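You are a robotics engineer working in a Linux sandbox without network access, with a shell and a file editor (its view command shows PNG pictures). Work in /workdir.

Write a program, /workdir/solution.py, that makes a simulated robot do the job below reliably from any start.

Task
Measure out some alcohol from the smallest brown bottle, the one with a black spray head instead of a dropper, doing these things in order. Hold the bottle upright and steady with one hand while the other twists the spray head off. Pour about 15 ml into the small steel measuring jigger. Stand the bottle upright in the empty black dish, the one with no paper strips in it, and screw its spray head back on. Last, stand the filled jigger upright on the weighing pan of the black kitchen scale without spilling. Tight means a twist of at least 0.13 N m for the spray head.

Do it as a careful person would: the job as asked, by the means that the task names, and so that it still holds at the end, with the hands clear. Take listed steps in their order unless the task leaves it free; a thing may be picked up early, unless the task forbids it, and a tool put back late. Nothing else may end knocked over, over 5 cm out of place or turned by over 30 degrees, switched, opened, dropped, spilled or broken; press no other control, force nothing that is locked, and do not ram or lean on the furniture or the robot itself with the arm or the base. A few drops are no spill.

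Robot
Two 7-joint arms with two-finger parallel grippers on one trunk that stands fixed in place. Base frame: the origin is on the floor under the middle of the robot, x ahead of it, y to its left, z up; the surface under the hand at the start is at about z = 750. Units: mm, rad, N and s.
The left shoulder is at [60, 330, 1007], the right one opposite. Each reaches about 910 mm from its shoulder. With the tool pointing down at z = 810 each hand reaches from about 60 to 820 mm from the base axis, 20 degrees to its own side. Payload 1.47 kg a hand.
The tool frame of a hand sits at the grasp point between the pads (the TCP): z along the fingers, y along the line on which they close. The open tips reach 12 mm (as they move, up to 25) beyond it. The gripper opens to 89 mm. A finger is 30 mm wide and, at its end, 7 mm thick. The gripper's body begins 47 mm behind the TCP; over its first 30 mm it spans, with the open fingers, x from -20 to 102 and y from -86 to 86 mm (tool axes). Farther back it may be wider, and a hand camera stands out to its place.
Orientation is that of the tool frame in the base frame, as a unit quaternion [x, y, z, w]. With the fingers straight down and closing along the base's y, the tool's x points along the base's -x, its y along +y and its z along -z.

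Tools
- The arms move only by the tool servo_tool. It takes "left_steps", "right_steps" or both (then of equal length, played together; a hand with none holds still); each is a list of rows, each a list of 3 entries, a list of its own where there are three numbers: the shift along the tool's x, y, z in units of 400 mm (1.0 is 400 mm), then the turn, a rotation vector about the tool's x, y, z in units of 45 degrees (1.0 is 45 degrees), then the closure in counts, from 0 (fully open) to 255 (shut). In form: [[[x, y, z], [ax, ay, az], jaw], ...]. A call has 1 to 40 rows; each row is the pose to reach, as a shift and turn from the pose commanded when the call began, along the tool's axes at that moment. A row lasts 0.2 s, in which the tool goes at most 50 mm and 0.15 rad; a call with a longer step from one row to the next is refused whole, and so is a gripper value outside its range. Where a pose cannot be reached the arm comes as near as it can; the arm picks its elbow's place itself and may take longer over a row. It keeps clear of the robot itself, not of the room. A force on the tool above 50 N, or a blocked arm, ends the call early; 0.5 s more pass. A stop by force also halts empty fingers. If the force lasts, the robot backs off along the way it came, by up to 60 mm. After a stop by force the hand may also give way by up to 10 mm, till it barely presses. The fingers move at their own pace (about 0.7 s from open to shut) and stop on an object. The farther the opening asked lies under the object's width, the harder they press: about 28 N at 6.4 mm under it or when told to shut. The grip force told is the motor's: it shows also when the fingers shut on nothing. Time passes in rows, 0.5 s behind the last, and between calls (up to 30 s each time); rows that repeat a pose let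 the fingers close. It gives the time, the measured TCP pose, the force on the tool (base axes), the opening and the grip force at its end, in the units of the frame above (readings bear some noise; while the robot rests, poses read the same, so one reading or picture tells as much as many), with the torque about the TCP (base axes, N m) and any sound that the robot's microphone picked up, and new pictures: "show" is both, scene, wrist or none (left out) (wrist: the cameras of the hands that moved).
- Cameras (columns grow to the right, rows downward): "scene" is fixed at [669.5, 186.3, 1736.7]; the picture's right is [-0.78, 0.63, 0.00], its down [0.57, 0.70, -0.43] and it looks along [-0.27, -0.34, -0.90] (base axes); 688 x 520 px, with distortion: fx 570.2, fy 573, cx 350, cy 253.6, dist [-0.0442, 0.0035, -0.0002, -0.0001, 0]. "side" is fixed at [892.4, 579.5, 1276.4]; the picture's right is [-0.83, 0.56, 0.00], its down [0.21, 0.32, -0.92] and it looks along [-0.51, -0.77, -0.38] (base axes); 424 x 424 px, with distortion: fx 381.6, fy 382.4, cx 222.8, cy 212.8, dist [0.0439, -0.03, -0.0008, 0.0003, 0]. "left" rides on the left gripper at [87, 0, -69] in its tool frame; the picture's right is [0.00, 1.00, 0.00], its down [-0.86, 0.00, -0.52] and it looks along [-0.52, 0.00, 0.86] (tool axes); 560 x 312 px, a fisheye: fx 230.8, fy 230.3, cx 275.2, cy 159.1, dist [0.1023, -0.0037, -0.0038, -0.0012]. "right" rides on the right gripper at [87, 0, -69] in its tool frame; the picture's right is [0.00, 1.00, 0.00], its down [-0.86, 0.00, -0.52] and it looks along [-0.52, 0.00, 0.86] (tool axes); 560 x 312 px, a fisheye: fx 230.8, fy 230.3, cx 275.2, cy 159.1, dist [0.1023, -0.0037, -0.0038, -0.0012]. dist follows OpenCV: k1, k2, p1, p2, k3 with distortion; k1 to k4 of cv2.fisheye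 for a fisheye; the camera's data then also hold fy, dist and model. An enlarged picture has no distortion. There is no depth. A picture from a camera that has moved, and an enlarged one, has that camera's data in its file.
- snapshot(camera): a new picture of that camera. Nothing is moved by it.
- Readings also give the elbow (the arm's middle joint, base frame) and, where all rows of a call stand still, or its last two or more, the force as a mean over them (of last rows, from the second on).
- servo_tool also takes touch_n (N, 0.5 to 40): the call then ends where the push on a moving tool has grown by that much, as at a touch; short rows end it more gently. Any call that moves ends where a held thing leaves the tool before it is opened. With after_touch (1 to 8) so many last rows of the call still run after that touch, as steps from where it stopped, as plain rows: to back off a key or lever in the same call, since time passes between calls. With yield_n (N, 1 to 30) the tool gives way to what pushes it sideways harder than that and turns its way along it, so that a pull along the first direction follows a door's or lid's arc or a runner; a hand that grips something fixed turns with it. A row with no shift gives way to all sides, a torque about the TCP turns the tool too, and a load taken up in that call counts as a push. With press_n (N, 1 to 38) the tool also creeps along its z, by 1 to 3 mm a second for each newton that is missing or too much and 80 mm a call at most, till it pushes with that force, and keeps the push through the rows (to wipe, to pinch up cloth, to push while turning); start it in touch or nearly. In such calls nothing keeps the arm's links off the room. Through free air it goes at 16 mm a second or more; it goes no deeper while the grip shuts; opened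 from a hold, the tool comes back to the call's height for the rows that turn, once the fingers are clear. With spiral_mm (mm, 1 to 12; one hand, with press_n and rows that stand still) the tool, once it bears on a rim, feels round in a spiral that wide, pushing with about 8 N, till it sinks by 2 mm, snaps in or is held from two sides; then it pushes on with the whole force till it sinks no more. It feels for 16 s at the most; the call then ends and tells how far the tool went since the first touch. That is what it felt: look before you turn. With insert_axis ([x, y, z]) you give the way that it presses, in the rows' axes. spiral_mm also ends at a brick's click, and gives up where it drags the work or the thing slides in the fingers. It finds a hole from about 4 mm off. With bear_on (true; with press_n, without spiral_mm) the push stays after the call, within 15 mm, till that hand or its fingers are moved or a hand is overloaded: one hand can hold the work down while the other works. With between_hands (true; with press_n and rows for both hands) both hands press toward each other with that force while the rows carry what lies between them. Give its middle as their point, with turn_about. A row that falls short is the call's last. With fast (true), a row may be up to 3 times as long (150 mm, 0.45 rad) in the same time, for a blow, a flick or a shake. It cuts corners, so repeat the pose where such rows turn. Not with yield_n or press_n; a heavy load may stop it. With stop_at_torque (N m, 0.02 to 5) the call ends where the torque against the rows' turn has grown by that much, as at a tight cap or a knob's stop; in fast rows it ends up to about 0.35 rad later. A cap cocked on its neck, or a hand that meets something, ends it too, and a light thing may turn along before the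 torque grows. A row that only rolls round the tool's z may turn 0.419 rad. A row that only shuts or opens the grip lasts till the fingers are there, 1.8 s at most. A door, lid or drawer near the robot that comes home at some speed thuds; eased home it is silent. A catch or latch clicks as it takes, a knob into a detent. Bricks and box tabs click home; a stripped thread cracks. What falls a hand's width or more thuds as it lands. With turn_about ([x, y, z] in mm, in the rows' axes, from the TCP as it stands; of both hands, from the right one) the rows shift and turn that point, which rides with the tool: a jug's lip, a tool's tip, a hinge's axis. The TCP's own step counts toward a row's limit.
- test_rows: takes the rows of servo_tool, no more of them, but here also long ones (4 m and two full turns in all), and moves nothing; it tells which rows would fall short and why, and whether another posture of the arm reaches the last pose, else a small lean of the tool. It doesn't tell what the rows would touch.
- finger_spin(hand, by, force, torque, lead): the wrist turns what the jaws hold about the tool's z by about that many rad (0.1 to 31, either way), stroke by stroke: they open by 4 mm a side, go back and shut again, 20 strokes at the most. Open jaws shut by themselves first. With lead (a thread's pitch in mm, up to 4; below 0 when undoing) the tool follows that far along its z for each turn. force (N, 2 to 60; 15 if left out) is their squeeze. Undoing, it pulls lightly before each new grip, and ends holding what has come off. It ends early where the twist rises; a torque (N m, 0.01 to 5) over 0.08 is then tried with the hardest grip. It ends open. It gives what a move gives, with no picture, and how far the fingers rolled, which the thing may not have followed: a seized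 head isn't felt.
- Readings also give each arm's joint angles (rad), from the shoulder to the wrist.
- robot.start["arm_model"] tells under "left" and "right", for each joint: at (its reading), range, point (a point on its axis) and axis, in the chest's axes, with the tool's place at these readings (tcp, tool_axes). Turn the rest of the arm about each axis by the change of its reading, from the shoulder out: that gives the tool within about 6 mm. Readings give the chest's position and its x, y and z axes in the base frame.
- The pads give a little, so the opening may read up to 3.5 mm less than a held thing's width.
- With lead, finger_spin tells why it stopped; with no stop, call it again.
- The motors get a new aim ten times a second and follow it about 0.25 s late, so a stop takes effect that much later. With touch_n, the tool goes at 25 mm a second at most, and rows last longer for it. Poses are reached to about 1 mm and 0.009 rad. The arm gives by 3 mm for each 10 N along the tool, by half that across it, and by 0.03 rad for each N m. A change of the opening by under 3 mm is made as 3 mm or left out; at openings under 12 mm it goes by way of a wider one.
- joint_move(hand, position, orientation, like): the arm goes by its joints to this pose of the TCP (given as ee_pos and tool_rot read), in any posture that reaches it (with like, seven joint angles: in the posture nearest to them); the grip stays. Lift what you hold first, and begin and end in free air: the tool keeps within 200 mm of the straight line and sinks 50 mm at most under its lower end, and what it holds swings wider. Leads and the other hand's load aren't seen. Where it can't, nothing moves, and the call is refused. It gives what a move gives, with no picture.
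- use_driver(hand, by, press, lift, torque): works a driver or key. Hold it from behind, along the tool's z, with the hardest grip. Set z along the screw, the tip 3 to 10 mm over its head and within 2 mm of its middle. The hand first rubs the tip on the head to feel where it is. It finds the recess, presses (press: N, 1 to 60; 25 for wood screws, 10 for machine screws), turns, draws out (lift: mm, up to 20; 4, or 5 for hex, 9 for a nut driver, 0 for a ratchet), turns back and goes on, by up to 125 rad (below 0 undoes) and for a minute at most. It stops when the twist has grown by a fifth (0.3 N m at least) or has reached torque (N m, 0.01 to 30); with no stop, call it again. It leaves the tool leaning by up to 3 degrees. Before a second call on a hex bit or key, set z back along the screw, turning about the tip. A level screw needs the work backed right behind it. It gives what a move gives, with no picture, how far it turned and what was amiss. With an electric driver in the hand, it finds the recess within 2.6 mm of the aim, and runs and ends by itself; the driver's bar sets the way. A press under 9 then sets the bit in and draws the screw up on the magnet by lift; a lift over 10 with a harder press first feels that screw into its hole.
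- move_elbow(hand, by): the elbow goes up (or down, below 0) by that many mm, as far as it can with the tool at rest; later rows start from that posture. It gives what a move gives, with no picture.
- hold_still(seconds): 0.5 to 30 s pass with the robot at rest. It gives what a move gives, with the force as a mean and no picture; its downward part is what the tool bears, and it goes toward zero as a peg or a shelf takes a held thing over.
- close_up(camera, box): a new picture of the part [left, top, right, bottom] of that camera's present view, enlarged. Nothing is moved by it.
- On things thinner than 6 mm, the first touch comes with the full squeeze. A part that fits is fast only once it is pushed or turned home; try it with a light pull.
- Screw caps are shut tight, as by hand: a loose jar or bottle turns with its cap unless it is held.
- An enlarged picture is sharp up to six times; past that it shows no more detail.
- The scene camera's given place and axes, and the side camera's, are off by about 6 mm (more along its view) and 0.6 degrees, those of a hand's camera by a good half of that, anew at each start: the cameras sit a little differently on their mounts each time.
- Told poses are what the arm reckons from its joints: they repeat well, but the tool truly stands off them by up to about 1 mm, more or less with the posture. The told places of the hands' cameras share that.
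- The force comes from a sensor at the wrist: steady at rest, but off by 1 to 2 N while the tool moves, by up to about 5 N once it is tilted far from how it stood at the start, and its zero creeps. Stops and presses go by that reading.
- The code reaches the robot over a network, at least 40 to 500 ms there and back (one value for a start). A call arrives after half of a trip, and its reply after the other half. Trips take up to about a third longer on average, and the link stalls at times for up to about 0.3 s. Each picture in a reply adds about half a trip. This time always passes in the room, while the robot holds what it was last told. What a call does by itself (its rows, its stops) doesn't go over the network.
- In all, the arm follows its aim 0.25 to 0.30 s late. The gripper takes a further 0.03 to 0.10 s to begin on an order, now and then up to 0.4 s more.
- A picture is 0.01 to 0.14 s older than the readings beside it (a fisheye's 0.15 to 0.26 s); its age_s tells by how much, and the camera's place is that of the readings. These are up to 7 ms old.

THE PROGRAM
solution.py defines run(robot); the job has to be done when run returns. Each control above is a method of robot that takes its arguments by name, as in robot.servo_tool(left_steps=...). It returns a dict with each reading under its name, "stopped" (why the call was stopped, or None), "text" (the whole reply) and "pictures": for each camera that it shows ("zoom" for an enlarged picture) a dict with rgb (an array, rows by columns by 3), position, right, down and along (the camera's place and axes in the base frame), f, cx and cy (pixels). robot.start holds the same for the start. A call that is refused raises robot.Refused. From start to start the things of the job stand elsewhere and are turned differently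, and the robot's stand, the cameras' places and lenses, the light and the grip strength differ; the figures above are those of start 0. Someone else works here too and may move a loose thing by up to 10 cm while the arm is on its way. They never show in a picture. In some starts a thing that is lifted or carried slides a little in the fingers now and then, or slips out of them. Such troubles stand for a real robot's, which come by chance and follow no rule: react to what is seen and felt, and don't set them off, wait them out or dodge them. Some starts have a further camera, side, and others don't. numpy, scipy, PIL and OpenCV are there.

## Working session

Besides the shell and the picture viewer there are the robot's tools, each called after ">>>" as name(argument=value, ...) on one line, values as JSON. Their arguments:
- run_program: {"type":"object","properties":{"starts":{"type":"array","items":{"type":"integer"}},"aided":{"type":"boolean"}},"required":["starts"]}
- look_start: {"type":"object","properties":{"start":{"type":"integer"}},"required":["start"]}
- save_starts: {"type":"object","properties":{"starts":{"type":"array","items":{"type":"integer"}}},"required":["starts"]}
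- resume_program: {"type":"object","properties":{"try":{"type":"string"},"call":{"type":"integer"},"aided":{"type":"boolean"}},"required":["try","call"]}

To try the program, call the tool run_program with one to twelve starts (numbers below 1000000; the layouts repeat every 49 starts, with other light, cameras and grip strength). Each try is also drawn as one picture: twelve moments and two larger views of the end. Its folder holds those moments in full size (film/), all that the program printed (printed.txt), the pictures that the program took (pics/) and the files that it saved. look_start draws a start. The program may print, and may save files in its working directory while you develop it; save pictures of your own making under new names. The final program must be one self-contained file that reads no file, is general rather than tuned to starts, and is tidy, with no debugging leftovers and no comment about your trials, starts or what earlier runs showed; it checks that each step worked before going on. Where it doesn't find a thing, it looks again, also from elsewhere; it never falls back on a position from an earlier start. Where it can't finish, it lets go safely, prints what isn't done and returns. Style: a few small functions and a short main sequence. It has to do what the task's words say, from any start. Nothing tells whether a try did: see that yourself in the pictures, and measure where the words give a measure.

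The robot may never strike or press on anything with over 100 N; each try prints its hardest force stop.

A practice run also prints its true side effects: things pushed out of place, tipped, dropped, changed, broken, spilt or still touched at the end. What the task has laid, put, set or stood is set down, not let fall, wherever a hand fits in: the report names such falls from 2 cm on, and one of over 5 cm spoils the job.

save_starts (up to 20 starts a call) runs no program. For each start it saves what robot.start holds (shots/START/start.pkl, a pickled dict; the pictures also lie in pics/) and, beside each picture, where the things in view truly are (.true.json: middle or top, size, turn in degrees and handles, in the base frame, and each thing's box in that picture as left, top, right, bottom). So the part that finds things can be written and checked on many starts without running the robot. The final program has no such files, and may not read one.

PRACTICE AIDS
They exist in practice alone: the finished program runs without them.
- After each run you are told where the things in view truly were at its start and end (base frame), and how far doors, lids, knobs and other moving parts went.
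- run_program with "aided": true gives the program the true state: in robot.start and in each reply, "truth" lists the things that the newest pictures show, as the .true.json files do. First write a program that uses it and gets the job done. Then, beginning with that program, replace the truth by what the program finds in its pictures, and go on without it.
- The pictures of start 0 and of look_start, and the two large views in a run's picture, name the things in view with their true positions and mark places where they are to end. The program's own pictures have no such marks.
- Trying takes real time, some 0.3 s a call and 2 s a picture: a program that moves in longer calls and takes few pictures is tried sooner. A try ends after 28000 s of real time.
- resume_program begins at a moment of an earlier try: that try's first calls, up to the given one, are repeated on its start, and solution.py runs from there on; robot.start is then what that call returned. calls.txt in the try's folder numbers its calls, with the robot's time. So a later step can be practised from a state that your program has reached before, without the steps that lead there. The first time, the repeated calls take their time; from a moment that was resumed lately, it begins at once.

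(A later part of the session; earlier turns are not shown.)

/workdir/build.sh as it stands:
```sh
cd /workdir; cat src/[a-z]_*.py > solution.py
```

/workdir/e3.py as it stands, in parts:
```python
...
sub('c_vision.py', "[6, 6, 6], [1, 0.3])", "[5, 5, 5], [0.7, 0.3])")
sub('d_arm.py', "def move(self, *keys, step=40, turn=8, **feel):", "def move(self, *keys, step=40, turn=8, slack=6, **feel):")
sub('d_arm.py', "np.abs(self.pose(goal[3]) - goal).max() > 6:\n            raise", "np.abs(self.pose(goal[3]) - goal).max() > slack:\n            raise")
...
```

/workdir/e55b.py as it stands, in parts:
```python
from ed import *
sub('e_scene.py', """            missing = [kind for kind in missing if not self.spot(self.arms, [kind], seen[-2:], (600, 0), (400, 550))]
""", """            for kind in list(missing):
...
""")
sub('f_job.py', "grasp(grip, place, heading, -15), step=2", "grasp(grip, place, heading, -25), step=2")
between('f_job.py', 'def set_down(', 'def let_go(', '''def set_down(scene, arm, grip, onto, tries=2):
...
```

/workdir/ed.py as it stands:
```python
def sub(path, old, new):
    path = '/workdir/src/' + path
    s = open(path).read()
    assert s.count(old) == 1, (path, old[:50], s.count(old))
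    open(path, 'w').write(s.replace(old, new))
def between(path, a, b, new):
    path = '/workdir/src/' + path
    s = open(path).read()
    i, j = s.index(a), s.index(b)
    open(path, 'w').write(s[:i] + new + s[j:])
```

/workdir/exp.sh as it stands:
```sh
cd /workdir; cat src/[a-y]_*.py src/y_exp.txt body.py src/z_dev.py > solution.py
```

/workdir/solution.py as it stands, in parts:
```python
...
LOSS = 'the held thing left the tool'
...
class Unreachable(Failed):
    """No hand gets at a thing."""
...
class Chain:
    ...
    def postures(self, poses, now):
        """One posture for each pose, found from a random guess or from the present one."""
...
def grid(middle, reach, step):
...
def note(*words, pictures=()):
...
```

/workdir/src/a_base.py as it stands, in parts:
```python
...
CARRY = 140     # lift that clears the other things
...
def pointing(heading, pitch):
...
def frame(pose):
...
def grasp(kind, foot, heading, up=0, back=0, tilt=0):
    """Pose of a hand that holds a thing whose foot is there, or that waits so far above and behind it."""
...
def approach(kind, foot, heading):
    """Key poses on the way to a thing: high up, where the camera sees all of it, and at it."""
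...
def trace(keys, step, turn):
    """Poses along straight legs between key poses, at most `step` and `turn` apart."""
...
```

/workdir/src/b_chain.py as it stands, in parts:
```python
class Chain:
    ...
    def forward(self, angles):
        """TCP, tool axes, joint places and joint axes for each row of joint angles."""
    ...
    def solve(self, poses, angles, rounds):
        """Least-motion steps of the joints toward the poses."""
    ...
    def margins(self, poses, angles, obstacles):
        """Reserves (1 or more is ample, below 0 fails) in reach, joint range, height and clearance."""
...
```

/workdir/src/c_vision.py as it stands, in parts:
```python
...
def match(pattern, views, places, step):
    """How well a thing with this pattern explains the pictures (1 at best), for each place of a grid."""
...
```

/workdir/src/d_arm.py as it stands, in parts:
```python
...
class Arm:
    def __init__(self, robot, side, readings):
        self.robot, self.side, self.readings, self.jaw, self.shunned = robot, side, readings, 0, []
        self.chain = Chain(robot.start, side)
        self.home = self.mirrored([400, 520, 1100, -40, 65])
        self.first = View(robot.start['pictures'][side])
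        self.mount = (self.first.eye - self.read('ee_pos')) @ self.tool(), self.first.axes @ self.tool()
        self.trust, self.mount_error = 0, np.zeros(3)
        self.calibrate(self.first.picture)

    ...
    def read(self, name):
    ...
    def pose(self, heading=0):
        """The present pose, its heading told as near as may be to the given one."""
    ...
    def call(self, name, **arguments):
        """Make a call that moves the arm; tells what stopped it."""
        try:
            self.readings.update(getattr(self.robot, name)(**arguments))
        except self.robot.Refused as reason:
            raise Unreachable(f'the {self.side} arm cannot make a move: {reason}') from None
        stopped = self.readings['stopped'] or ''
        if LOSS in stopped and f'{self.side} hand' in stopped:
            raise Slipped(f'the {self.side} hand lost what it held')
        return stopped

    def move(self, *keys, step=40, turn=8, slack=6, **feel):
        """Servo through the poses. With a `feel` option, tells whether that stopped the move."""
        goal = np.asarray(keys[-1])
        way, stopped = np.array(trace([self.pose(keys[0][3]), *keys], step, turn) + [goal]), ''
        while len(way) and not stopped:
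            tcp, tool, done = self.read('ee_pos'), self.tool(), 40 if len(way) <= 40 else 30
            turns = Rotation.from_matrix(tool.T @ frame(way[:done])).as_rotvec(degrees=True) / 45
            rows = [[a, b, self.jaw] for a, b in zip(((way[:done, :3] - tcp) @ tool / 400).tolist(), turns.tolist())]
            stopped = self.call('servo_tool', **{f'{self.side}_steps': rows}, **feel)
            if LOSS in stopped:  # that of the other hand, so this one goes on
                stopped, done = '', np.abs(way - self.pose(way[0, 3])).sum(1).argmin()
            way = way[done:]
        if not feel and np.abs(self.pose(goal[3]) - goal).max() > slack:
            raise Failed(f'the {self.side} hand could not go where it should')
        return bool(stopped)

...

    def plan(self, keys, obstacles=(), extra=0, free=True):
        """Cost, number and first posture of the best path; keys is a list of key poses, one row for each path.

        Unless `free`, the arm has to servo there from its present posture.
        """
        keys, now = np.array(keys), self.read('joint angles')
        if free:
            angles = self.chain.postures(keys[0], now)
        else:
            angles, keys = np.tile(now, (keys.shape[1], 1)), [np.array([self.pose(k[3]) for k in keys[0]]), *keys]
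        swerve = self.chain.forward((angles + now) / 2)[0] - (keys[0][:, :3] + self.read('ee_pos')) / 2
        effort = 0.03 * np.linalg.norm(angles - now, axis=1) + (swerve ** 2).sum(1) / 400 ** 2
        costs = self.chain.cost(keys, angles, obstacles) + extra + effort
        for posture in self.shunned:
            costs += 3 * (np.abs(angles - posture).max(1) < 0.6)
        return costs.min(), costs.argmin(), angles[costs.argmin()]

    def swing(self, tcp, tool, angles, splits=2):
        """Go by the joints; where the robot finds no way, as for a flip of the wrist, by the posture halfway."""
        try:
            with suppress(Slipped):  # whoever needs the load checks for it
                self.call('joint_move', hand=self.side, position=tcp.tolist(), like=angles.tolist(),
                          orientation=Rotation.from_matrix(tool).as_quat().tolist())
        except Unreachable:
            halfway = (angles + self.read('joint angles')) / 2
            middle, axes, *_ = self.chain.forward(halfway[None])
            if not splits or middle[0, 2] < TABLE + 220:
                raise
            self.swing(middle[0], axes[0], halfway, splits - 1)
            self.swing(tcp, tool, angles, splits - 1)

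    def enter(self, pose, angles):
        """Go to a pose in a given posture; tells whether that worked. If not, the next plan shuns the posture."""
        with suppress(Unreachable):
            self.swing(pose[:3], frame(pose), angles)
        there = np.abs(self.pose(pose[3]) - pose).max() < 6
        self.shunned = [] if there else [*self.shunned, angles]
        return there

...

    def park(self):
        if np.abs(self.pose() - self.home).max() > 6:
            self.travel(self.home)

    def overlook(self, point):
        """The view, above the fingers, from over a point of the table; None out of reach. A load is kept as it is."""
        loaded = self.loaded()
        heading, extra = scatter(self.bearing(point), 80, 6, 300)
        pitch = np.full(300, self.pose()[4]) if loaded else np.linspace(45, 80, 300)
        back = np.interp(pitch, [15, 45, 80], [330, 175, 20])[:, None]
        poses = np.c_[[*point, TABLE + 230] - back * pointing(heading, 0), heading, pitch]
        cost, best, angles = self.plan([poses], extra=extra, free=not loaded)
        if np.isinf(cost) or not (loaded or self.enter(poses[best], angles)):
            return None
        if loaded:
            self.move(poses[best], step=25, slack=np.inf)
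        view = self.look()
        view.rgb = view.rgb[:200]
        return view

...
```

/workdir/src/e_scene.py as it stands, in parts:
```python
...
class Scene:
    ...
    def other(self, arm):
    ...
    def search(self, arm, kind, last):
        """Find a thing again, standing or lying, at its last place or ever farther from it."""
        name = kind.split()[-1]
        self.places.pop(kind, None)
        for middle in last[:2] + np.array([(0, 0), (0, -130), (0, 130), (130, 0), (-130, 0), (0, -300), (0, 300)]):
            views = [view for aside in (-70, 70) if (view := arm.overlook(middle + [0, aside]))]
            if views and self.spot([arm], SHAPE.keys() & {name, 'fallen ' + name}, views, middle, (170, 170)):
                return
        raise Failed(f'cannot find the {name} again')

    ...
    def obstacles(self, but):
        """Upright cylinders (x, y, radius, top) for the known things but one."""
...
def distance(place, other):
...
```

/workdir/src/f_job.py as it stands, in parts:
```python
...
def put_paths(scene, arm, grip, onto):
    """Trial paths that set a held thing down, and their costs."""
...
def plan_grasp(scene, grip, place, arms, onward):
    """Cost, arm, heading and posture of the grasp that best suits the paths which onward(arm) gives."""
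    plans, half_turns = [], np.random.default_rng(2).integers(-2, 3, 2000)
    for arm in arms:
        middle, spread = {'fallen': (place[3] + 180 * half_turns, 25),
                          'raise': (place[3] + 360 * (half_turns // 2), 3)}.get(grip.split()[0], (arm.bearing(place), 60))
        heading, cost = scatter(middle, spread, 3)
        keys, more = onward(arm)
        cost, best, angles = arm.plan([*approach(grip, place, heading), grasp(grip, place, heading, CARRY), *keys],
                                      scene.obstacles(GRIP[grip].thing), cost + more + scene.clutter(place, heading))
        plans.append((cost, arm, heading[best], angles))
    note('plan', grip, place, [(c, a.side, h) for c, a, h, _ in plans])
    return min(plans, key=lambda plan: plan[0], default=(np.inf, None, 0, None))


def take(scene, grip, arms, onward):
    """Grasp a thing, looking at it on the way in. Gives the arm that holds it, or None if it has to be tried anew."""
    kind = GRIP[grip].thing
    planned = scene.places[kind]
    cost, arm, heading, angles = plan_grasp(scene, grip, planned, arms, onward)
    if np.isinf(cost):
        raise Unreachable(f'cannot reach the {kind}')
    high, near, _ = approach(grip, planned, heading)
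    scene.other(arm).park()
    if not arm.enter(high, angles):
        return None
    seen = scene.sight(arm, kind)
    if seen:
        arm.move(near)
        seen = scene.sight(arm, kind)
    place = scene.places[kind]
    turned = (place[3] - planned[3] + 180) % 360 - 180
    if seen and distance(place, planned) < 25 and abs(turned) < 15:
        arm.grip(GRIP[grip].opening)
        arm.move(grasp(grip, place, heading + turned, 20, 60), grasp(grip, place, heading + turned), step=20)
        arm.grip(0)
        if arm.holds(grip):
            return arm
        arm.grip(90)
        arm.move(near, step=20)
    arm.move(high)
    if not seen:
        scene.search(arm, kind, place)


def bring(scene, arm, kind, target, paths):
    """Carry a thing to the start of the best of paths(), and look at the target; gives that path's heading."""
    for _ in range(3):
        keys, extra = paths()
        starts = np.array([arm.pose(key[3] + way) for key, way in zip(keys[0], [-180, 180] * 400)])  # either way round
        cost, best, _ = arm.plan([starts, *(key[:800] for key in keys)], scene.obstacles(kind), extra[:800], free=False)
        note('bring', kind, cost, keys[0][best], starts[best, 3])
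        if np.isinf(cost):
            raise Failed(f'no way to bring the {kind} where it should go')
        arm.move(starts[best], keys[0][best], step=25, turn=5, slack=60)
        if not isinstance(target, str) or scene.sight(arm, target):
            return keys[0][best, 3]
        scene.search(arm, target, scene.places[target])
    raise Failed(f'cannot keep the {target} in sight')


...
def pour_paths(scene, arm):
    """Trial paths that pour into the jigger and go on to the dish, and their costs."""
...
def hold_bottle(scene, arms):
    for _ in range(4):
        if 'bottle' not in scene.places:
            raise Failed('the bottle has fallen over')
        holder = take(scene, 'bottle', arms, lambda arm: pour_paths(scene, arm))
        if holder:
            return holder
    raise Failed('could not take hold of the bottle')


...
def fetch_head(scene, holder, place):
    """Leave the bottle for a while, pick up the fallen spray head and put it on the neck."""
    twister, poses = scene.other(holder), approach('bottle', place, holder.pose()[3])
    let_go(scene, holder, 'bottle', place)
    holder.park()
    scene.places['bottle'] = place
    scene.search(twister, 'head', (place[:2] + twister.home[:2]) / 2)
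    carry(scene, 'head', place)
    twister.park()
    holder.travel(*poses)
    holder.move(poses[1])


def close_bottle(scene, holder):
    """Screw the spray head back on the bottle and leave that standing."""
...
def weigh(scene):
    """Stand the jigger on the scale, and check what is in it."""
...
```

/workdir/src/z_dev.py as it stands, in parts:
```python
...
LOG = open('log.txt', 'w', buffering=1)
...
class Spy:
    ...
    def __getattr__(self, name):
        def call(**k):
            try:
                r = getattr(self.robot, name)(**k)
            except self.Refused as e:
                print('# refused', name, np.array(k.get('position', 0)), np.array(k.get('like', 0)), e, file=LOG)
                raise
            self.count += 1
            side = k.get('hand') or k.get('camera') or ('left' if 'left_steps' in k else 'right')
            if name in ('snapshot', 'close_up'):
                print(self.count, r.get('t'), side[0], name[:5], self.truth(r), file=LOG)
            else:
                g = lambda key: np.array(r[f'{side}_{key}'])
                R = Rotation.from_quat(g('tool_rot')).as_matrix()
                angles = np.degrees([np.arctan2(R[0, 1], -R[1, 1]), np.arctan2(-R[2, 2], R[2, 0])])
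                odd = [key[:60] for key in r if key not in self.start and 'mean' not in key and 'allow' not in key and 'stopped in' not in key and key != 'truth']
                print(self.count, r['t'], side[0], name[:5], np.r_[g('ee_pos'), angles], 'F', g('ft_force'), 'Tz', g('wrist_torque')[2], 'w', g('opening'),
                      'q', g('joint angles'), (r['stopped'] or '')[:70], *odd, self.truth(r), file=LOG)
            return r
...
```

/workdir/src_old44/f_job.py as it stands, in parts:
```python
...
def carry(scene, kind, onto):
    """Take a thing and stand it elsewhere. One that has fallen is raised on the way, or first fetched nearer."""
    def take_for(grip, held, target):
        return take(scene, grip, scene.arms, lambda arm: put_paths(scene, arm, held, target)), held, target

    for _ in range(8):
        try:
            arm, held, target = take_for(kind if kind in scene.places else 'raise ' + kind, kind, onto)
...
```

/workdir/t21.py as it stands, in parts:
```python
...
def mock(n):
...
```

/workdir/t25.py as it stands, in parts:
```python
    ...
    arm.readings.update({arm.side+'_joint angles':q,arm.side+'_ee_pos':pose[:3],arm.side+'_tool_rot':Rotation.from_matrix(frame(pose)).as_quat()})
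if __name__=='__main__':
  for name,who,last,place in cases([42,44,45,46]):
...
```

View /workdir/runs/055_start54/film.png

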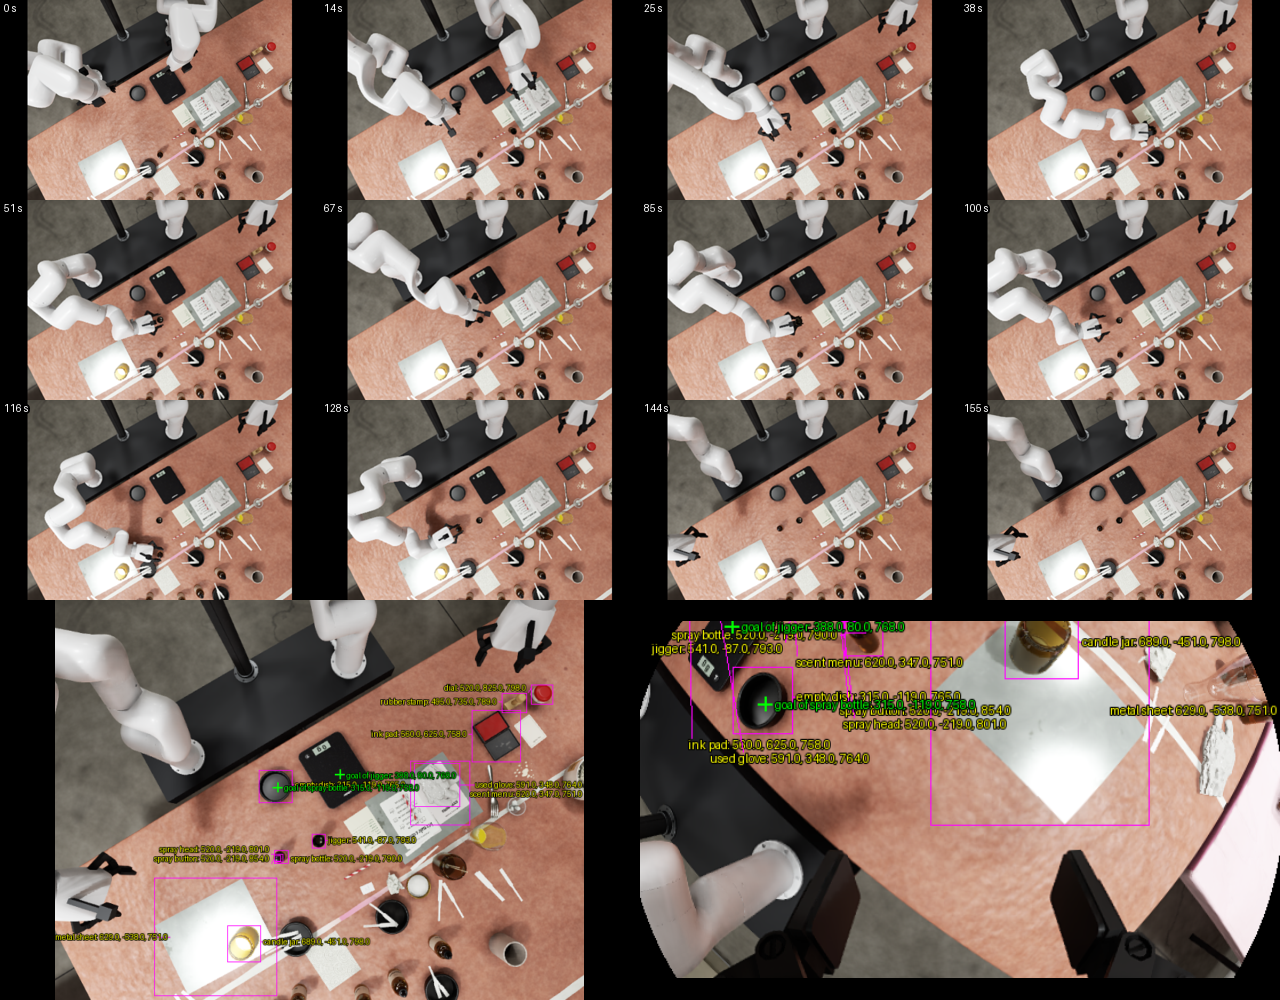

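```bash
cd /workdir && cat > body.py <<'EOF'


def rows_to(arm, way):
    tcp, tool = arm.read('ee_pos'), arm.tool()
    way = np.array(way)
    turns = Rotation.from_matrix(tool.T @ frame(way)).as_rotvec(degrees=True) / 45
    return [[a, b, arm.jaw] for a, b in zip(((way[:, :3] - tcp) @ tool / 400).tolist(), turns.tolist())]


def run(robot):
    import time
    scene = resumed(robot, '', '055_start5')
    L, R = scene.arms
    place = np.array([520., -218.4, 750, 0])
    keys = approach('bottle', place, 5.6)[1:] + [grasp('bottle', place, 5.6, CARRY)]
    r = robot.test_rows(left_steps=rows_to(L, keys))
    print({k: v for k, v in r.items() if k not in ('pictures', 'truth')})
    r = robot.test_rows(left_steps=rows_to(L, [L.pose() + [30, 0, 0, 0, 0], L.pose() + [60, 100, 0, -170, 0], L.pose() + [60, 100, 0, -170, 40]]))
    print(r['text'])
    print(R.read('joint angles'))
EOF
sh exp.sh
```

```text
(no output)
```

>>> resume_program(try="055_start54", call=68, aided=true)

```text
start 54: the program crashed; ended at 149 s after 0 calls; force stops 0; side effects: none; picture: runs/056_start54/film.png
truly, at the start (base frame, mm): spray bottle middle [725.0, -194.0, 790.0], turned -50.0 degrees; jigger middle [707.0, 58.0, 793.0], turned -25.0 degrees; empty dish middle [315.0, -119.0, 765.0], turned 42.0 degrees; kitchen scale pan top [388.0, 80.0, 768.0], turned -90.0 degrees; kitchen scale middle [370.0, 80.0, 759.0], turned -90.0 degrees; kitchen scale tare button middle [284.0, 25.0, 769.0], slid to -0.0 (shut 0.0, open 2.0); record card middle [598.0, 64.0, 751.0], turned -88.0 degrees
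truly, at the end (base frame, mm): spray bottle middle [520.0, -219.0, 790.0], turned -10.0 degrees; jigger middle [541.0, -87.0, 793.0], turned 25.0 degrees; empty dish middle [315.0, -119.0, 765.0], turned 42.0 degrees; kitchen scale pan top [388.0, 80.0, 768.0], turned -90.0 degrees; spray button middle [520.0, -219.0, 854.0], slid to -0.0 (shut 0.0, open 4.0); spray head middle [520.0, -219.0, 801.0], turned -10.0 degrees; scent strip middle [733.0, -349.0, 783.0], turned -120.0 degrees; kitchen scale tare button middle [284.0, 25.0, 769.0], slid to -0.0 (shut 0.0, open 2.0); candle jar middle [689.0, -451.0, 798.0], turned -20.0 degrees; paper straw middle [695.0, -34.0, 754.0], turned -92.0 degrees; kitchen scale middle [370.0, 80.0, 759.0], turned -90.0 degrees; scent strip middle [762.0, -353.0, 779.0], turned -100.0 degrees; dish with the black cherry strip middle [768.0, -311.0, 765.0], turned -90.0 degrees; record card middle [598.0, 64.0, 751.0], turned -88.0 degrees; scent strip middle [775.0, -355.0, 780.0], turned -97.0 degrees; metal sheet middle [629.0, -538.0, 751.0], turned -93.0 degrees
truly, parts that move: kitchen scale tare button slides from 0 (shut) to 2 (open) mm: -0 at the start, -0 to -0 on the way, -0 at the end; spray button slides from 0 (shut) to 4 (open) mm: -0 at the start, -0 to -0 on the way, -0 at the end; dial turns from 0 (shut) to 355 (open) degrees: 0 at the start, 0 to 0 on the way, 0 at the end
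Traceback (most recent call last):
  File "solution.py", line 1218, in run
    job(Spy(robot))
    ~~~^^^^^^^^^^^^
  File "solution.py", line 1142, in run
    scene = resumed(robot, '', '055_start5')
  File "solution.py", line 1129, in resumed
    scene.chart(seen[:4])
    ~~~~~~~~~~~^^^^^^^^^^
  File "solution.py", line 590, in chart
    hue, light = colour - colour.mean(3, keepdims=True), colour.mean(3)
                          ~~~~~~~~~~~^^^^^^^^^^^^^^^^^^
numpy.exceptions.AxisError: axis 3 is out of bounds for array of dimension 1
```

>>> save_starts(starts=[54,60])

```text
shots/54: start.pkl, pics/000_scene.true.json, pics/000_right.true.json, pics/000_left.true.json, pics/000_side.true.json
shots/60: start.pkl, pics/000_scene.true.json, pics/000_right.true.json, pics/000_left.true.json, pics/000_side.true.json
```

```bash
cd /workdir && sed -i "s/'055_start5')/'055_start54')/" body.py && sh exp.sh
```

```text
(no output)
```

>>> resume_program(try="055_start54", call=68, aided=true)

```text
start 54: the program crashed; ended at 149 s after 1 calls; force stops 0; side effects: none; picture: runs/058_start54/film.png
truly, at the start (base frame, mm): spray bottle middle [725.0, -194.0, 790.0], turned -50.0 degrees; jigger middle [707.0, 58.0, 793.0], turned -25.0 degrees; empty dish middle [315.0, -119.0, 765.0], turned 42.0 degrees; kitchen scale pan top [388.0, 80.0, 768.0], turned -90.0 degrees; kitchen scale middle [370.0, 80.0, 759.0], turned -90.0 degrees; kitchen scale tare button middle [284.0, 25.0, 769.0], slid to -0.0 (shut 0.0, open 2.0); record card middle [598.0, 64.0, 751.0], turned -88.0 degrees
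truly, at the end (base frame, mm): spray bottle middle [520.0, -219.0, 790.0], turned -10.0 degrees; jigger middle [541.0, -87.0, 793.0], turned 25.0 degrees; empty dish middle [315.0, -119.0, 765.0], turned 42.0 degrees; kitchen scale pan top [388.0, 80.0, 768.0], turned -90.0 degrees; spray button middle [520.0, -219.0, 854.0], slid to -0.0 (shut 0.0, open 4.0); spray head middle [520.0, -219.0, 801.0], turned -10.0 degrees; scent strip middle [733.0, -349.0, 783.0], turned -120.0 degrees; kitchen scale tare button middle [284.0, 25.0, 769.0], slid to -0.0 (shut 0.0, open 2.0); candle jar middle [689.0, -451.0, 798.0], turned -20.0 degrees; paper straw middle [695.0, -34.0, 754.0], turned -92.0 degrees; kitchen scale middle [370.0, 80.0, 759.0], turned -90.0 degrees; scent strip middle [762.0, -353.0, 779.0], turned -100.0 degrees; dish with the black cherry strip middle [768.0, -311.0, 765.0], turned -90.0 degrees; record card middle [598.0, 64.0, 751.0], turned -88.0 degrees; scent strip middle [775.0, -355.0, 780.0], turned -97.0 degrees; metal sheet middle [629.0, -538.0, 751.0], turned -93.0 degrees
truly, parts that move: kitchen scale tare button slides from 0 (shut) to 2 (open) mm: -0 at the start, -0 to -0 on the way, -0 at the end; spray button slides from 0 (shut) to 4 (open) mm: -0 at the start, -0 to -0 on the way, -0 at the end
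Traceback (most recent call last):
  File "solution.py", line 1218, in run
    job(Spy(robot))
    ~~~^^^^^^^^^^^^
  File "solution.py", line 1146, in run
    r = robot.test_rows(left_steps=rows_to(L, keys))
  File "solution.py", line 1204, in call
    R = Rotation.from_quat(g('tool_rot')).as_matrix()
                           ~^^^^^^^^^^^^
  File "solution.py", line 1203, in <lambda>
    g = lambda key: np.array(r[f'{side}_{key}'])
                             ~^^^^^^^^^^^^^^^^^
KeyError: 'left_tool_rot'
```

```bash
cd /workdir && python - <<'EOF'
from ed import *
sub('z_dev.py', """            if name in ('snapshot', 'close_up'):""", """            if name == 'test_rows':
                print(self.count, None, side[0], name[:5], r['text'][:400].replace('\\n', ' / '), file=LOG)
            elif name in ('snapshot', 'close_up'):""")
EOF
sh exp.sh
```

```text
(no output)
```

>>> resume_program(try="055_start54", call=68)

```text
start 54: the program ran to its end; ended at 150 s after 2 calls; force stops 0; side effects: none; picture: runs/059_start54/film.png
truly, at the start (base frame, mm): spray bottle middle [725.0, -194.0, 790.0], turned -50.0 degrees; jigger middle [707.0, 58.0, 793.0], turned -25.0 degrees; empty dish middle [315.0, -119.0, 765.0], turned 42.0 degrees; kitchen scale pan top [388.0, 80.0, 768.0], turned -90.0 degrees; kitchen scale middle [370.0, 80.0, 759.0], turned -90.0 degrees; kitchen scale tare button middle [284.0, 25.0, 769.0], slid to -0.0 (shut 0.0, open 2.0); record card middle [598.0, 64.0, 751.0], turned -88.0 degrees
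truly, at the end (base frame, mm): spray bottle middle [520.0, -219.0, 790.0], turned -10.0 degrees; jigger middle [541.0, -87.0, 793.0], turned 25.0 degrees; empty dish middle [315.0, -119.0, 765.0], turned 42.0 degrees; kitchen scale pan top [388.0, 80.0, 768.0], turned -90.0 degrees; spray button middle [520.0, -219.0, 854.0], slid to -0.0 (shut 0.0, open 4.0); spray head middle [520.0, -219.0, 801.0], turned -10.0 degrees; scent strip middle [733.0, -349.0, 783.0], turned -120.0 degrees; kitchen scale tare button middle [284.0, 25.0, 769.0], slid to -0.0 (shut 0.0, open 2.0); candle jar middle [689.0, -451.0, 798.0], turned -20.0 degrees; paper straw middle [695.0, -34.0, 754.0], turned -92.0 degrees; kitchen scale middle [370.0, 80.0, 759.0], turned -90.0 degrees; scent strip middle [762.0, -353.0, 779.0], turned -100.0 degrees; dish with the black cherry strip middle [768.0, -311.0, 765.0], turned -90.0 degrees; record card middle [598.0, 64.0, 751.0], turned -88.0 degrees; scent strip middle [775.0, -355.0, 780.0], turned -97.0 degrees; metal sheet middle [629.0, -538.0, 751.0], turned -93.0 degrees
truly, parts that move: kitchen scale tare button slides from 0 (shut) to 2 (open) mm: -0 at the start, -0 to -0 on the way, -0 at the end; spray button slides from 0 (shut) to 4 (open) mm: -0 at the start, -0 to -0 on the way, -0 at the end
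{'stopped': None, 'text': 'left hand would fall short: row 1, 2 (row 1: the arm would meet the other arm; short by 123.0 mm and 0.0 rad; another posture of the arm reaches the last pose)', 'left hand would fall short': 'row 1, 2 (row 1: the arm would meet the other arm; short by 123.0 mm and 0.0 rad; another posture of the arm reaches the last pose)'}
left hand would fall short: row 2, 3 (row 2: the arm is stretched; short by 36.0 mm and 1.03 rad; no clear posture reaches the last pose from here; it does with the tool turned by [-0.419, -0.122, 0.297] rad about the base axes)
[-0.9 -0.4  0.1  2.1  0.5  1.4 -1.6]
```

```bash
cd /workdir && sh build.sh && cat > t33.py <<'EOF'
from t25 import *
np.set_printoptions(precision=2)
s=mock(54); s.places['jigger']=np.array([541,-89.6,750,0.]); s.places['bottle']=np.array([520,-221,750,0.])
def detail(arm,keys,angles,obst):
    worst=np.ones(7); where=[None]*7; q=angles[None]
    for p in [keys[0],*trace(keys,50,10)]:
        q=arm.chain.solve(p[None],q,2); m=arm.chain.margins(p[None],q,obst)[0]
        for i in range(7):
            if m[i]<worst[i]: worst[i]=m[i]; where[i]=(p.round(0),q[0].round(1))
    for i,n in enumerate('reach range fold wrist-z elbow-z fingers body'.split()):
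        if worst[i]<0.7: print('   ',n,'%.2f'%worst[i],*where[i])
if __name__=='__main__':
  for arm in s.arms:
    for name,f in (('put',lambda:put_paths(s,arm,'bottle','dish')),('pour',lambda:(lambda k,c:(k[:8],c))(*pour_paths(s,arm))),('both',lambda:pour_paths(s,arm))):
        keys,extra=f(); c,b,q=arm.plan(keys,s.obstacles('bottle'),extra)
        print(arm.side,name,'%.2f'%c,[int(k[b,3]) for k in keys])
        if np.isfinite(c): detail(arm,[k[b] for k in keys],q,s.obstacles('bottle'))
EOF
python t33.py
```

```text
left put 1.07 [-150, -150, -150, -150, -150]
    fingers 0.43 [ 322. -115.  797. -150.   15.] [ 0.   1.1  0.7  1.7  0.6  1.3 -2.3]
    body 0.37 [ 322. -115.  797. -150.   15.] [ 0.   1.1  0.7  1.7  0.6  1.3 -2.3]
left pour 0.19 [-71, -71, -71, -71, -71, -71, -71, -71]
left both 1.32 [-80, -80, -80, -80, -80, -80, -80, -80, -147, -147, -147, -147, -147]
    fingers 0.43 [ 322. -115.  797. -148.   15.] [ 0.4  0.9  0.2  1.7  1.   1.5 -2.5]
    body 0.28 [ 322. -115.  797. -148.   15.] [ 0.4  0.9  0.2  1.7  1.   1.5 -2.5]
right put 0.97 [118, 118, 118, 118, 118]
    fingers 0.44 [ 319. -126.  797.  119.   15.] [ 2.2 -0.8 -2.2  2.5  0.5  1.  -2.5]
    body 0.39 [ 319. -126.  797.  119.   15.] [ 2.2 -0.8 -2.2  2.5  0.5  1.  -2.5]
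right pour 0.31 [70, 70, 70, 70, 70, 70, 70, 70]
right both 1.39 [78, 78, 78, 78, 78, 78, 78, 78, 114, 114, 114, 114, 114]
    fold 0.65 [ 318. -126.  937.  114.   15.] [-1.6  0.8  1.6  2.6  0.5  1.1 -2.1]
    fingers 0.44 [ 318. -126.  797.  114.   15.] [-1.2  1.   1.1  2.5  0.4  0.8 -2.4]
    body 0.39 [ 318. -126.  797.  114.   15.] [-1.2  1.   1.1  2.5  0.4  0.8 -2.4]
```

```bash
cd /workdir && cat > t34.py <<'EOF'
from t25 import *
s=mock(3)
out=[]
for d in sorted(glob.glob('/workdir/runs/04[2456]_*')+glob.glob('/workdir/runs/05[45]_*')):
    best=(999,); qo={}
    for l in open(d+'/log.txt'):
        m=re.match(r'(\d+) [\d.]+ ([lr]) (\w+) \[(.*?)\] F.* w ([\d.]+) q \[(.*?)\]',l)
        if not m: continue
        arm=s.arms[m[2]=='r']; q=np.array(m[6].split(),float); qo[m[2]]=q
        c=arm.chain; tcp,tool,points,axes=c.forward(q[None])
        housing = points[:, 5] + 48 * c.sign * axes[:, 5]
        links = np.stack([points[:, 5], housing, housing + 90 * c.sign * axes[:, 4], points[:, 3]], 1)
        balls = np.hstack([tcp[:, None] + c.HAND[:, :3] @ tool.transpose(0, 2, 1), links])[0]
        gap=np.hypot(balls[:,0]-60,balls[:,1]+330*c.sign)-[*c.HAND[:,3],*c.LINKS]
        if gap.min()<best[0]: best=(round(gap.min()),m[1],m[2],gap.argmin(),balls[gap.argmin()].round(),qo.get('l' if m[2]=='r' else 'r',[0])[:2])
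    out.append((*best,d[-11:]))
for o in sorted(out,key=lambda o:o[0])[:14]: print(*o)
EOF
python t34.py
```

```text
74 136 l 9 [  42. -207. 1096.] [-2.1  1.3] 042_start16
79 135 l 4 [ 104. -239.  978.] [ 0.3 -0.6] 046_start35
92 56 l 9 [  92. -192.  904.] [ 0.3 -0.6] 054_start53
97 48 l 9 [ 137. -205.  895.] [ 0.8 -1.1] /042_start8
97 48 l 9 [ 137. -205.  895.] [ 0.8 -1.1] /044_start8
99 52 l 9 [ 145. -208.  895.] [ 0.9 -1.1] 055_start57
103 46 l 9 [ 104. -184.  928.] [ 0.5 -0.8] 045_start23
118 47 l 9 [ 104. -168.  924.] [ 0.5 -0.8] 045_start22
121 135 l 9 [ -22. -180. 1094.] [-2.3  1.1] 042_start14
124 219 l 4 [ 151. -216.  921.] [ 0.8 -1.1] 044_start19
135 190 l 9 [ 120. -155. 1045.] [ 0.7 -0.9] 054_start88
139 70 l 9 [ 227. -242. 1017.] [-0.9 -0.4] 055_start54
143 51 l 9 [ 228. -235.  916.] [-1.8 -0.6] 055_start64
146 191 l 9 [ 118. -142. 1054.] [ 0.2 -0.6] 046_start32
```

```bash
cd /workdir && cat > e56.py <<'EOF'
from ed import *
sub('d_arm.py', """        self.trust, self.mount_error = 0, np.zeros(3)
""", """        self.trust, self.mount_error, self.last_load = 0, np.zeros(3), self.home
""")
sub('d_arm.py', '''        """Make a call that moves the arm; tells what stopped it."""
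        try:
''', '''        """Make a call that moves the arm; tells what stopped it."""
        loaded = self.loaded()
        try:
''')
sub('d_arm.py', """        stopped = self.readings['stopped'] or ''
""", """        if loaded:
            self.last_load = self.pose()
        stopped = self.readings['stopped'] or ''
""")
sub('d_arm.py', '''    def move(self, *keys,''', '''    def rows(self, way):
        tcp, tool = self.read('ee_pos'), self.tool()
        shifts, turns = (way[:, :3] - tcp) @ tool / 400, Rotation.from_matrix(tool.T @ frame(way)).as_rotvec(degrees=True) / 45
        return {f'{self.side}_steps': [[*row, self.jaw] for row in zip(shifts.tolist(), turns.tolist())]}

    def passes(self, keys):
        """The robot's own verdict on a path from here; it knows better than the plan where its arms would meet."""
        way = np.array(trace([self.pose(keys[0][3]), *keys], 1000, 60))
        try:
            return f'{self.side} hand would fall short' not in self.robot.test_rows(**self.rows(way))
        except self.robot.Refused:  # too long to tell
            return True

    def move(self, *keys,''')
between('d_arm.py', "            tcp, tool, done = self.read('ee_pos')", "            if LOSS in stopped:  # that of", """            done = 40 if len(way) <= 40 else 30
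            stopped = self.call('servo_tool', **self.rows(way[:done]), **feel)
""")
between('d_arm.py', "    def plan(self", "    def swing(", '''    def plan(self, keys, obstacles=(), extra=0, free=True):
        """Cost, key poses and first posture of the best path; keys is a list of key poses, one row for each path.

        Unless `free`, the arm has to servo there from its present posture.
        """
        keys, now = np.array(keys), self.read('joint angles')
        if free:
            angles, whole = self.chain.postures(keys[0], now), keys
        else:
            angles, whole = np.tile(now, (keys.shape[1], 1)), [np.array([self.pose(k[3]) for k in keys[0]]), *keys]
        swerve = self.chain.forward((angles + now) / 2)[0] - (whole[0][:, :3] + self.read('ee_pos')) / 2
        effort = 0.03 * np.linalg.norm(angles - now, axis=1) + (swerve ** 2).sum(1) / 400 ** 2
        costs = self.chain.cost(whole, angles, obstacles) + extra + effort
        for posture in self.shunned:
            costs += 3 * (np.abs(angles - posture).max(1) < 0.6)
        for _ in range(0 if free else 5):
            path = keys[:, costs.argmin()]
            if np.isinf(costs.min()) or self.passes(path):
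                break
            costs += 3 * (np.abs(keys[..., 3].T - path[:, 3]).max(1) < 20)
        return costs.min(), keys[:, costs.argmin()], angles[costs.argmin()]

''')
between('d_arm.py', "    def enter(self", "    def park(", '''    def enter(self, path, angles):
        """Go to a path's start in a given posture; tells whether it can go on. If not, the next plan shuns the posture."""
        with suppress(Unreachable):
            self.swing(path[0, :3], frame(path[0]), angles)
        ready = np.abs(self.pose(path[0, 3]) - path[0]).max() < 6 and (len(path) == 1 or self.passes(path[1:]))
        self.shunned = [] if ready else [*self.shunned, angles]
        return ready

    def travel(self, *keys):
        """Go to the first pose, in a posture from which the servo gets on through the others."""
        for _ in range(5):
            cost, path, angles = self.plan(np.repeat(np.array(keys, float)[:, None], 400, 1))
            if np.isfinite(cost) and self.enter(path, angles):
                return
        raise Unreachable(f'the {self.side} arm finds no way')

''')
sub('d_arm.py', """        cost, best, angles = self.plan([poses], extra=extra, free=not loaded)
        if np.isinf(cost) or not (loaded or self.enter(poses[best], angles)):
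            return None
        if loaded:
            self.move(poses[best], step=25, slack=np.inf)
""", """        cost, path, angles = self.plan([poses], extra=extra, free=not loaded)
        if np.isinf(cost) or not (loaded or self.enter(path, angles)):
            return None
        if loaded:
            self.move(*path, step=25, slack=np.inf)
""")
sub('e_scene.py', """        for middle in last[:2] + np.array([(0, 0), (0, -130), (0, 130), (130, 0), (-130, 0), (0, -300), (0, 300)]):
""", """        for middle in sorted(grid(last[:2], [150, 300], 150).reshape(-1, 2), key=lambda point: distance(point, last)):
""")
sub('f_job.py', '"""Cost, arm, heading and posture of the grasp', '"""Cost, arm, path and posture of the grasp')
sub('f_job.py', """        cost, best, angles = arm.plan([*approach""", """        cost, path, angles = arm.plan([*approach""")
sub('f_job.py', "plans.append((cost, arm, heading[best], angles))", "plans.append((cost, arm, path, angles))")
sub('f_job.py', "[(c, a.side, h) for c, a, h, _ in plans]", "[(c, a.side, h[0, 3]) for c, a, h, _ in plans]")
sub('f_job.py', "default=(np.inf, None, 0, None)", "default=(np.inf, None, None, None)")
sub('f_job.py', "cost, arm, heading, angles = plan_grasp(", "cost, arm, path, angles = plan_grasp(")
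sub('f_job.py', """    high, near, _ = approach(grip, planned, heading)
    scene.other(arm).park()
    if not arm.enter(high, angles):
""", """    high, near, heading = *path[:2], path[0, 3]
    scene.other(arm).park()
    if not arm.enter(path, angles):
""")
sub('f_job.py', """        cost, best, _ = arm.plan([starts,""", """        cost, path, _ = arm.plan([starts,""")
sub('f_job.py', "note('bring', kind, cost, keys[0][best], starts[best, 3])", "note('bring', kind, cost, path[1], path[0, 3])")
sub('f_job.py', "arm.move(starts[best], keys[0][best], step=25", "arm.move(*path[:2], step=25")
sub('f_job.py', "return keys[0][best, 3]", "return path[1, 3]")
sub('f_job.py', "scene.search(twister, 'head', (place[:2] + twister.home[:2]) / 2)", "scene.search(twister, 'head', twister.last_load)")
sub('f_job.py', """    for _ in range(4):
        if 'bottle' not in scene.places:""", """    for _ in range(8):
        if 'bottle' not in scene.places:""")
EOF
python e56.py; cat > body.py <<'EOF'


def run(robot):
    scene = resumed(robot, '', '055_start60')
    holder, twister = scene.arms
    twister.last_load = np.array([633.6, -549.9, 1125, 0, 0])
    place = np.array([279.1, -246.7, 755, 0])
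    scene.places['jigger'] = np.array([501.1, -48.6, 750, 0]); scene.places.pop('fallen head', None)
    fetch_head(scene, holder, place)
    scene.places['bottle'] = place
    close_bottle(scene, holder)
    weigh(scene)
EOF
sh exp.sh; grep -n "last_load\|passes" solution.py
```

```text
373:        self.trust, self.mount_error, self.last_load = 0, np.zeros(3), self.home
404:            self.last_load = self.pose()
415:    def passes(self, keys):
471:            if np.isinf(costs.min()) or self.passes(path):
494:        ready = np.abs(self.pose(path[0, 3]) - path[0]).max() < 6 and (len(path) == 1 or self.passes(path[1:]))
1054:    scene.search(twister, 'head', twister.last_load)
1155:    twister.last_load = np.array([633.6, -549.9, 1125, 0, 0])
```

>>> resume_program(try="055_start60", call=150, aided=true)

```text
start 60: the program ran to its end; ended at 585 s after 116 calls; force stops 0; side effects: none; picture: runs/060_start60/film.png
truly, at the start (base frame, mm): spray bottle middle [725.0, -94.0, 790.0], turned -50.0 degrees; jigger middle [723.0, 147.0, 793.0], turned -90.0 degrees; empty dish middle [279.0, -245.0, 765.0], turned 168.0 degrees; kitchen scale pan top [388.0, 180.0, 768.0], turned -90.0 degrees; kitchen scale middle [370.0, 180.0, 759.0], turned -90.0 degrees; kitchen scale tare button middle [284.0, 125.0, 769.0], slid to -0.0 (shut 0.0, open 2.0); record card middle [598.0, 164.0, 751.0], turned -88.0 degrees; spray button middle [725.0, -94.0, 854.0], slid to -0.0 (shut 0.0, open 4.0); paper straw middle [611.0, 329.0, 756.0], turned 177.0 degrees
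truly, at the end (base frame, mm): spray bottle middle [279.0, -248.0, 795.0], turned -106.0 degrees; jigger middle [381.0, 172.0, 811.0], turned -134.0 degrees; empty dish middle [279.0, -245.0, 765.0], turned 168.0 degrees; kitchen scale pan top [388.0, 180.0, 768.0], turned -90.0 degrees; kitchen scale middle [370.0, 180.0, 759.0], turned -90.0 degrees; kitchen scale tare button middle [284.0, 125.0, 769.0], slid to -0.0 (shut 0.0, open 2.0); record card middle [598.0, 164.0, 751.0], turned -88.0 degrees; used glove middle [591.0, 448.0, 764.0]; paper straw middle [611.0, 329.0, 756.0], turned 177.0 degrees; spray button middle [279.0, -248.0, 859.0], slid to -0.0 (shut 0.0, open 4.0); scent menu middle [620.0, 447.0, 751.0], turned -88.0 degrees; instruction card middle [635.0, 313.0, 752.0], turned -90.0 degrees; paper straw middle [695.0, 66.0, 754.0], turned -92.0 degrees; ink pad middle [560.0, 725.0, 758.0], turned -90.0 degrees; spray head middle [279.0, -248.0, 806.0], turned -137.0 degrees; scent menu middle [640.0, 320.0, 751.0], turned -91.0 degrees
truly, parts that move: kitchen scale tare button slides from 0 (shut) to 2 (open) mm: -0 at the start, -0 to -0 on the way, -0 at the end; spray button slides from 0 (shut) to 4 (open) mm: -0 at the start, -0 to -0 on the way, -0 at the end
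```

```bash
cd /workdir && python lg.py 60_60 | cut -c1-200 | grep -v "servo\|^[0-9]* [0-9.]* [lr] \[" | head -50; grep "test_" runs/060_start60/log.txt | cut -c1-220; python ev.py 60
```

```text
# fine bottle 0.15 [386. -170. 750. 0.] | true [279,-248,755,0,-105] v1
6 311.9 l joint [399.5 520.9 1099.9 -39.9 64.9] F [0.1 -0.3 0.3] Tz 0.01 w 88.9
7 314.1 r joint [486.3 -564.7 980.1 -20.5 49.4] F [0.4 -0.4 -0.8] Tz 0.01 w 88.9 head[793,-652,747,93,-130]
9 316.1 r joint [478.1 -456.8 980. -8.7 49.1] F [0.3 -0.5 -1.6] Tz 0.04 w 88.9
# rough fallen head (0.89 [781.6 -629.9 132. ]) (0.46 [761.6 -413.9 88. ]) (0.43 [689.6 -381.9 160. ]) | true [793,-652,747,93,-130] v2
# fine fallen head 0.62 [777.6 -629.1 750. 132.4] | true [793,-652,747,93,-130] v3
# plan raise head [777.6 -629.1 750. 132.4] ((inf left 489.91) (inf right 489.91)) | true [793,-652,747,93,-130]
# plan fallen head [777.6 -629.1 750. 132.4] ((inf left 471.68) (1.29 right -60.85)) | true [793,-652,747,93,-130]
12 334.4 r joint [758.6 -595.4 1015.1 -60.7 50.1] F [0.4 -0.2 0.6] Tz -0.03 w 88.9
# fine fallen head 0.56 [776.4 -631.1 750. 130.8] | true [793,-652,747,93,-130] v4
# fine fallen head 0.58 [775.6 -630.3 750. 130.8] | true [793,-652,747,93,-130] v5
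# bring fallen head 0.18 [420. -150. 919. -39.6 50. ] -62.78 | true [792,-653,886,95,-130]
# fine fallen head 0.75 [418.8 -156. 750. 142. ] | true [440,-174,748,90,52] v6
# plan raise head [418.8 -156. 750. 142. ] ((0.81 left -216.54) (1.07 right 141.08)) | true [440,-174,748,90,52]
31 385.7 r joint [399.8 -520.1 1100.4 40. 65.1] F [-0.1 0.1 -1.8] Tz -0.01 w 88.9
32 388.9 l joint [410.2 -149.6 1026.2 143.3 98.2] F [0.3 -0.2 0.2] Tz 0.01 w 88.9
# fine fallen head 0.72 [418.8 -158.8 750. 142. ] | true [440,-174,748,90,52] v7
# fine fallen head 0.69 [418. -158. 750. 142.] | true [440,-174,748,90,52] v8
# bring head 0.28 [284.2 -232.7 973.1 -110. 8. ] -216.56 | true [439,-174,888,90,51]
51 438.9 l joint [311.2 -189.8 1002.4 -119.2 14.9] F [0.2 -0.3 0.2] Tz -0.05 w 88.9
# neck bottle 0.14 [280.1 -242.9 755. 0. ] [279.1 -246.7 755. 0. ] | true [278,-247,755,0,-105] v9
58 453.6 r joint [339.6 -383.5 1049.1 -119.2 90.3] F [0.1 0.1 -0.6] Tz -0.01 w 88.9 bottle[278,-248,755,0,-105] head[278,-248,768,0,-136]
# turned 70.11 False
# turned 140.00 False
# turned 210.11 False
# turned 280.11 False
# turned 349.63 False
# turned 361.72 True
89 530.5 r joint [400.1 -520.6 1100. 40.1 65. ] F [0. -0.1 -2.5] Tz 0.0 w 88.9
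# fine bottle 0.43 [280.3 -247.5 755. 0. ] | true [279,-248,755,0,-106] v10
# in dish True | true [279,-245,750,0,168]
# plan jigger [501.1 -48.6 750. 0. ] ((0.84 left -81.51) (0.68 right 86.29)) | true [501,-51,750,0,-129]
95 542.5 l joint [399.8 520.6 1099.7 -40.1 65. ] F [0.5 -0.6 0.1] Tz 0.02 w 88.9
96 547.6 r joint [497.4 -105.3 1008.7 86.2 30. ] F [-0.9 -0.6 -3. ] Tz -0.11 w 88.9
# fine jigger 0.65 [498.3 -51. 750. 0. ] | true [501,-51,750,0,-129] v11
# fine jigger 0.80 [498.6 -50.7 750. 0. ] | true [501,-51,750,0,-129] v12
# bring jigger 0.19 [376.9 -14.1 946.5 87. 30. ] 86.37 | true [498,-50,889,2,-132]
# fine scale 0.57 [366. 177.6 750. 0. ] | true [370,180,750,0,-90] v13
# fine jigger 0.75 [379.9 172. 768. 0. ] | true [381,172,768,0,-134] v14
# level 0.60 [379.6 172.4 767.8] 58.00 0.76 v15
# final 15.29
13 None r test_ every row is in reach
21 None r test_ every row is in reach
33 None l test_ every row is in reach
41 None l test_ every row is in reach
52 None l test_ every row is in reach
59 None r test_ every row is in reach
97 None r test_ every row is in reach
105 None r test_ every row is in reach
60 | final 15.29 | pour  [] turned 361.72[ WARN:0@0.020] global loadsave.cpp:275 findDecoder imread_('/workdir/runs/060_start60/display.png'): can't open/read file: check file path/integrity
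```

```bash
cd /workdir && cat > body.py <<'EOF'


RNG, DONE = np.random.default_rng(), set()
plain_take, plain_bring, plain_run = take, bring, run


def nudge(scene, kind):
    while True:
        shift = RNG.uniform(50, 100) * pointing(RNG.uniform(0, 360), 0)
        if 240 < scene.places[kind][0] + shift[0] < 780:
            break
    scene.places[kind] = scene.places[kind] + [*shift, 0]
    note('NUDGE', kind, shift)


def take(scene, grip, arms, onward):
    if grip in ('bottle', 'jigger') and grip not in DONE:
        nudge(scene, grip)
        DONE.add(grip)
    arm = plain_take(scene, grip, arms, onward)
    if arm:
        DONE.clear()
    return arm


def bring(scene, arm, kind, target, paths):
    if isinstance(target, str):
        nudge(scene, target)
    return plain_bring(scene, arm, kind, target, paths)
EOF
sh exp.sh
```

```text
(no output)
```

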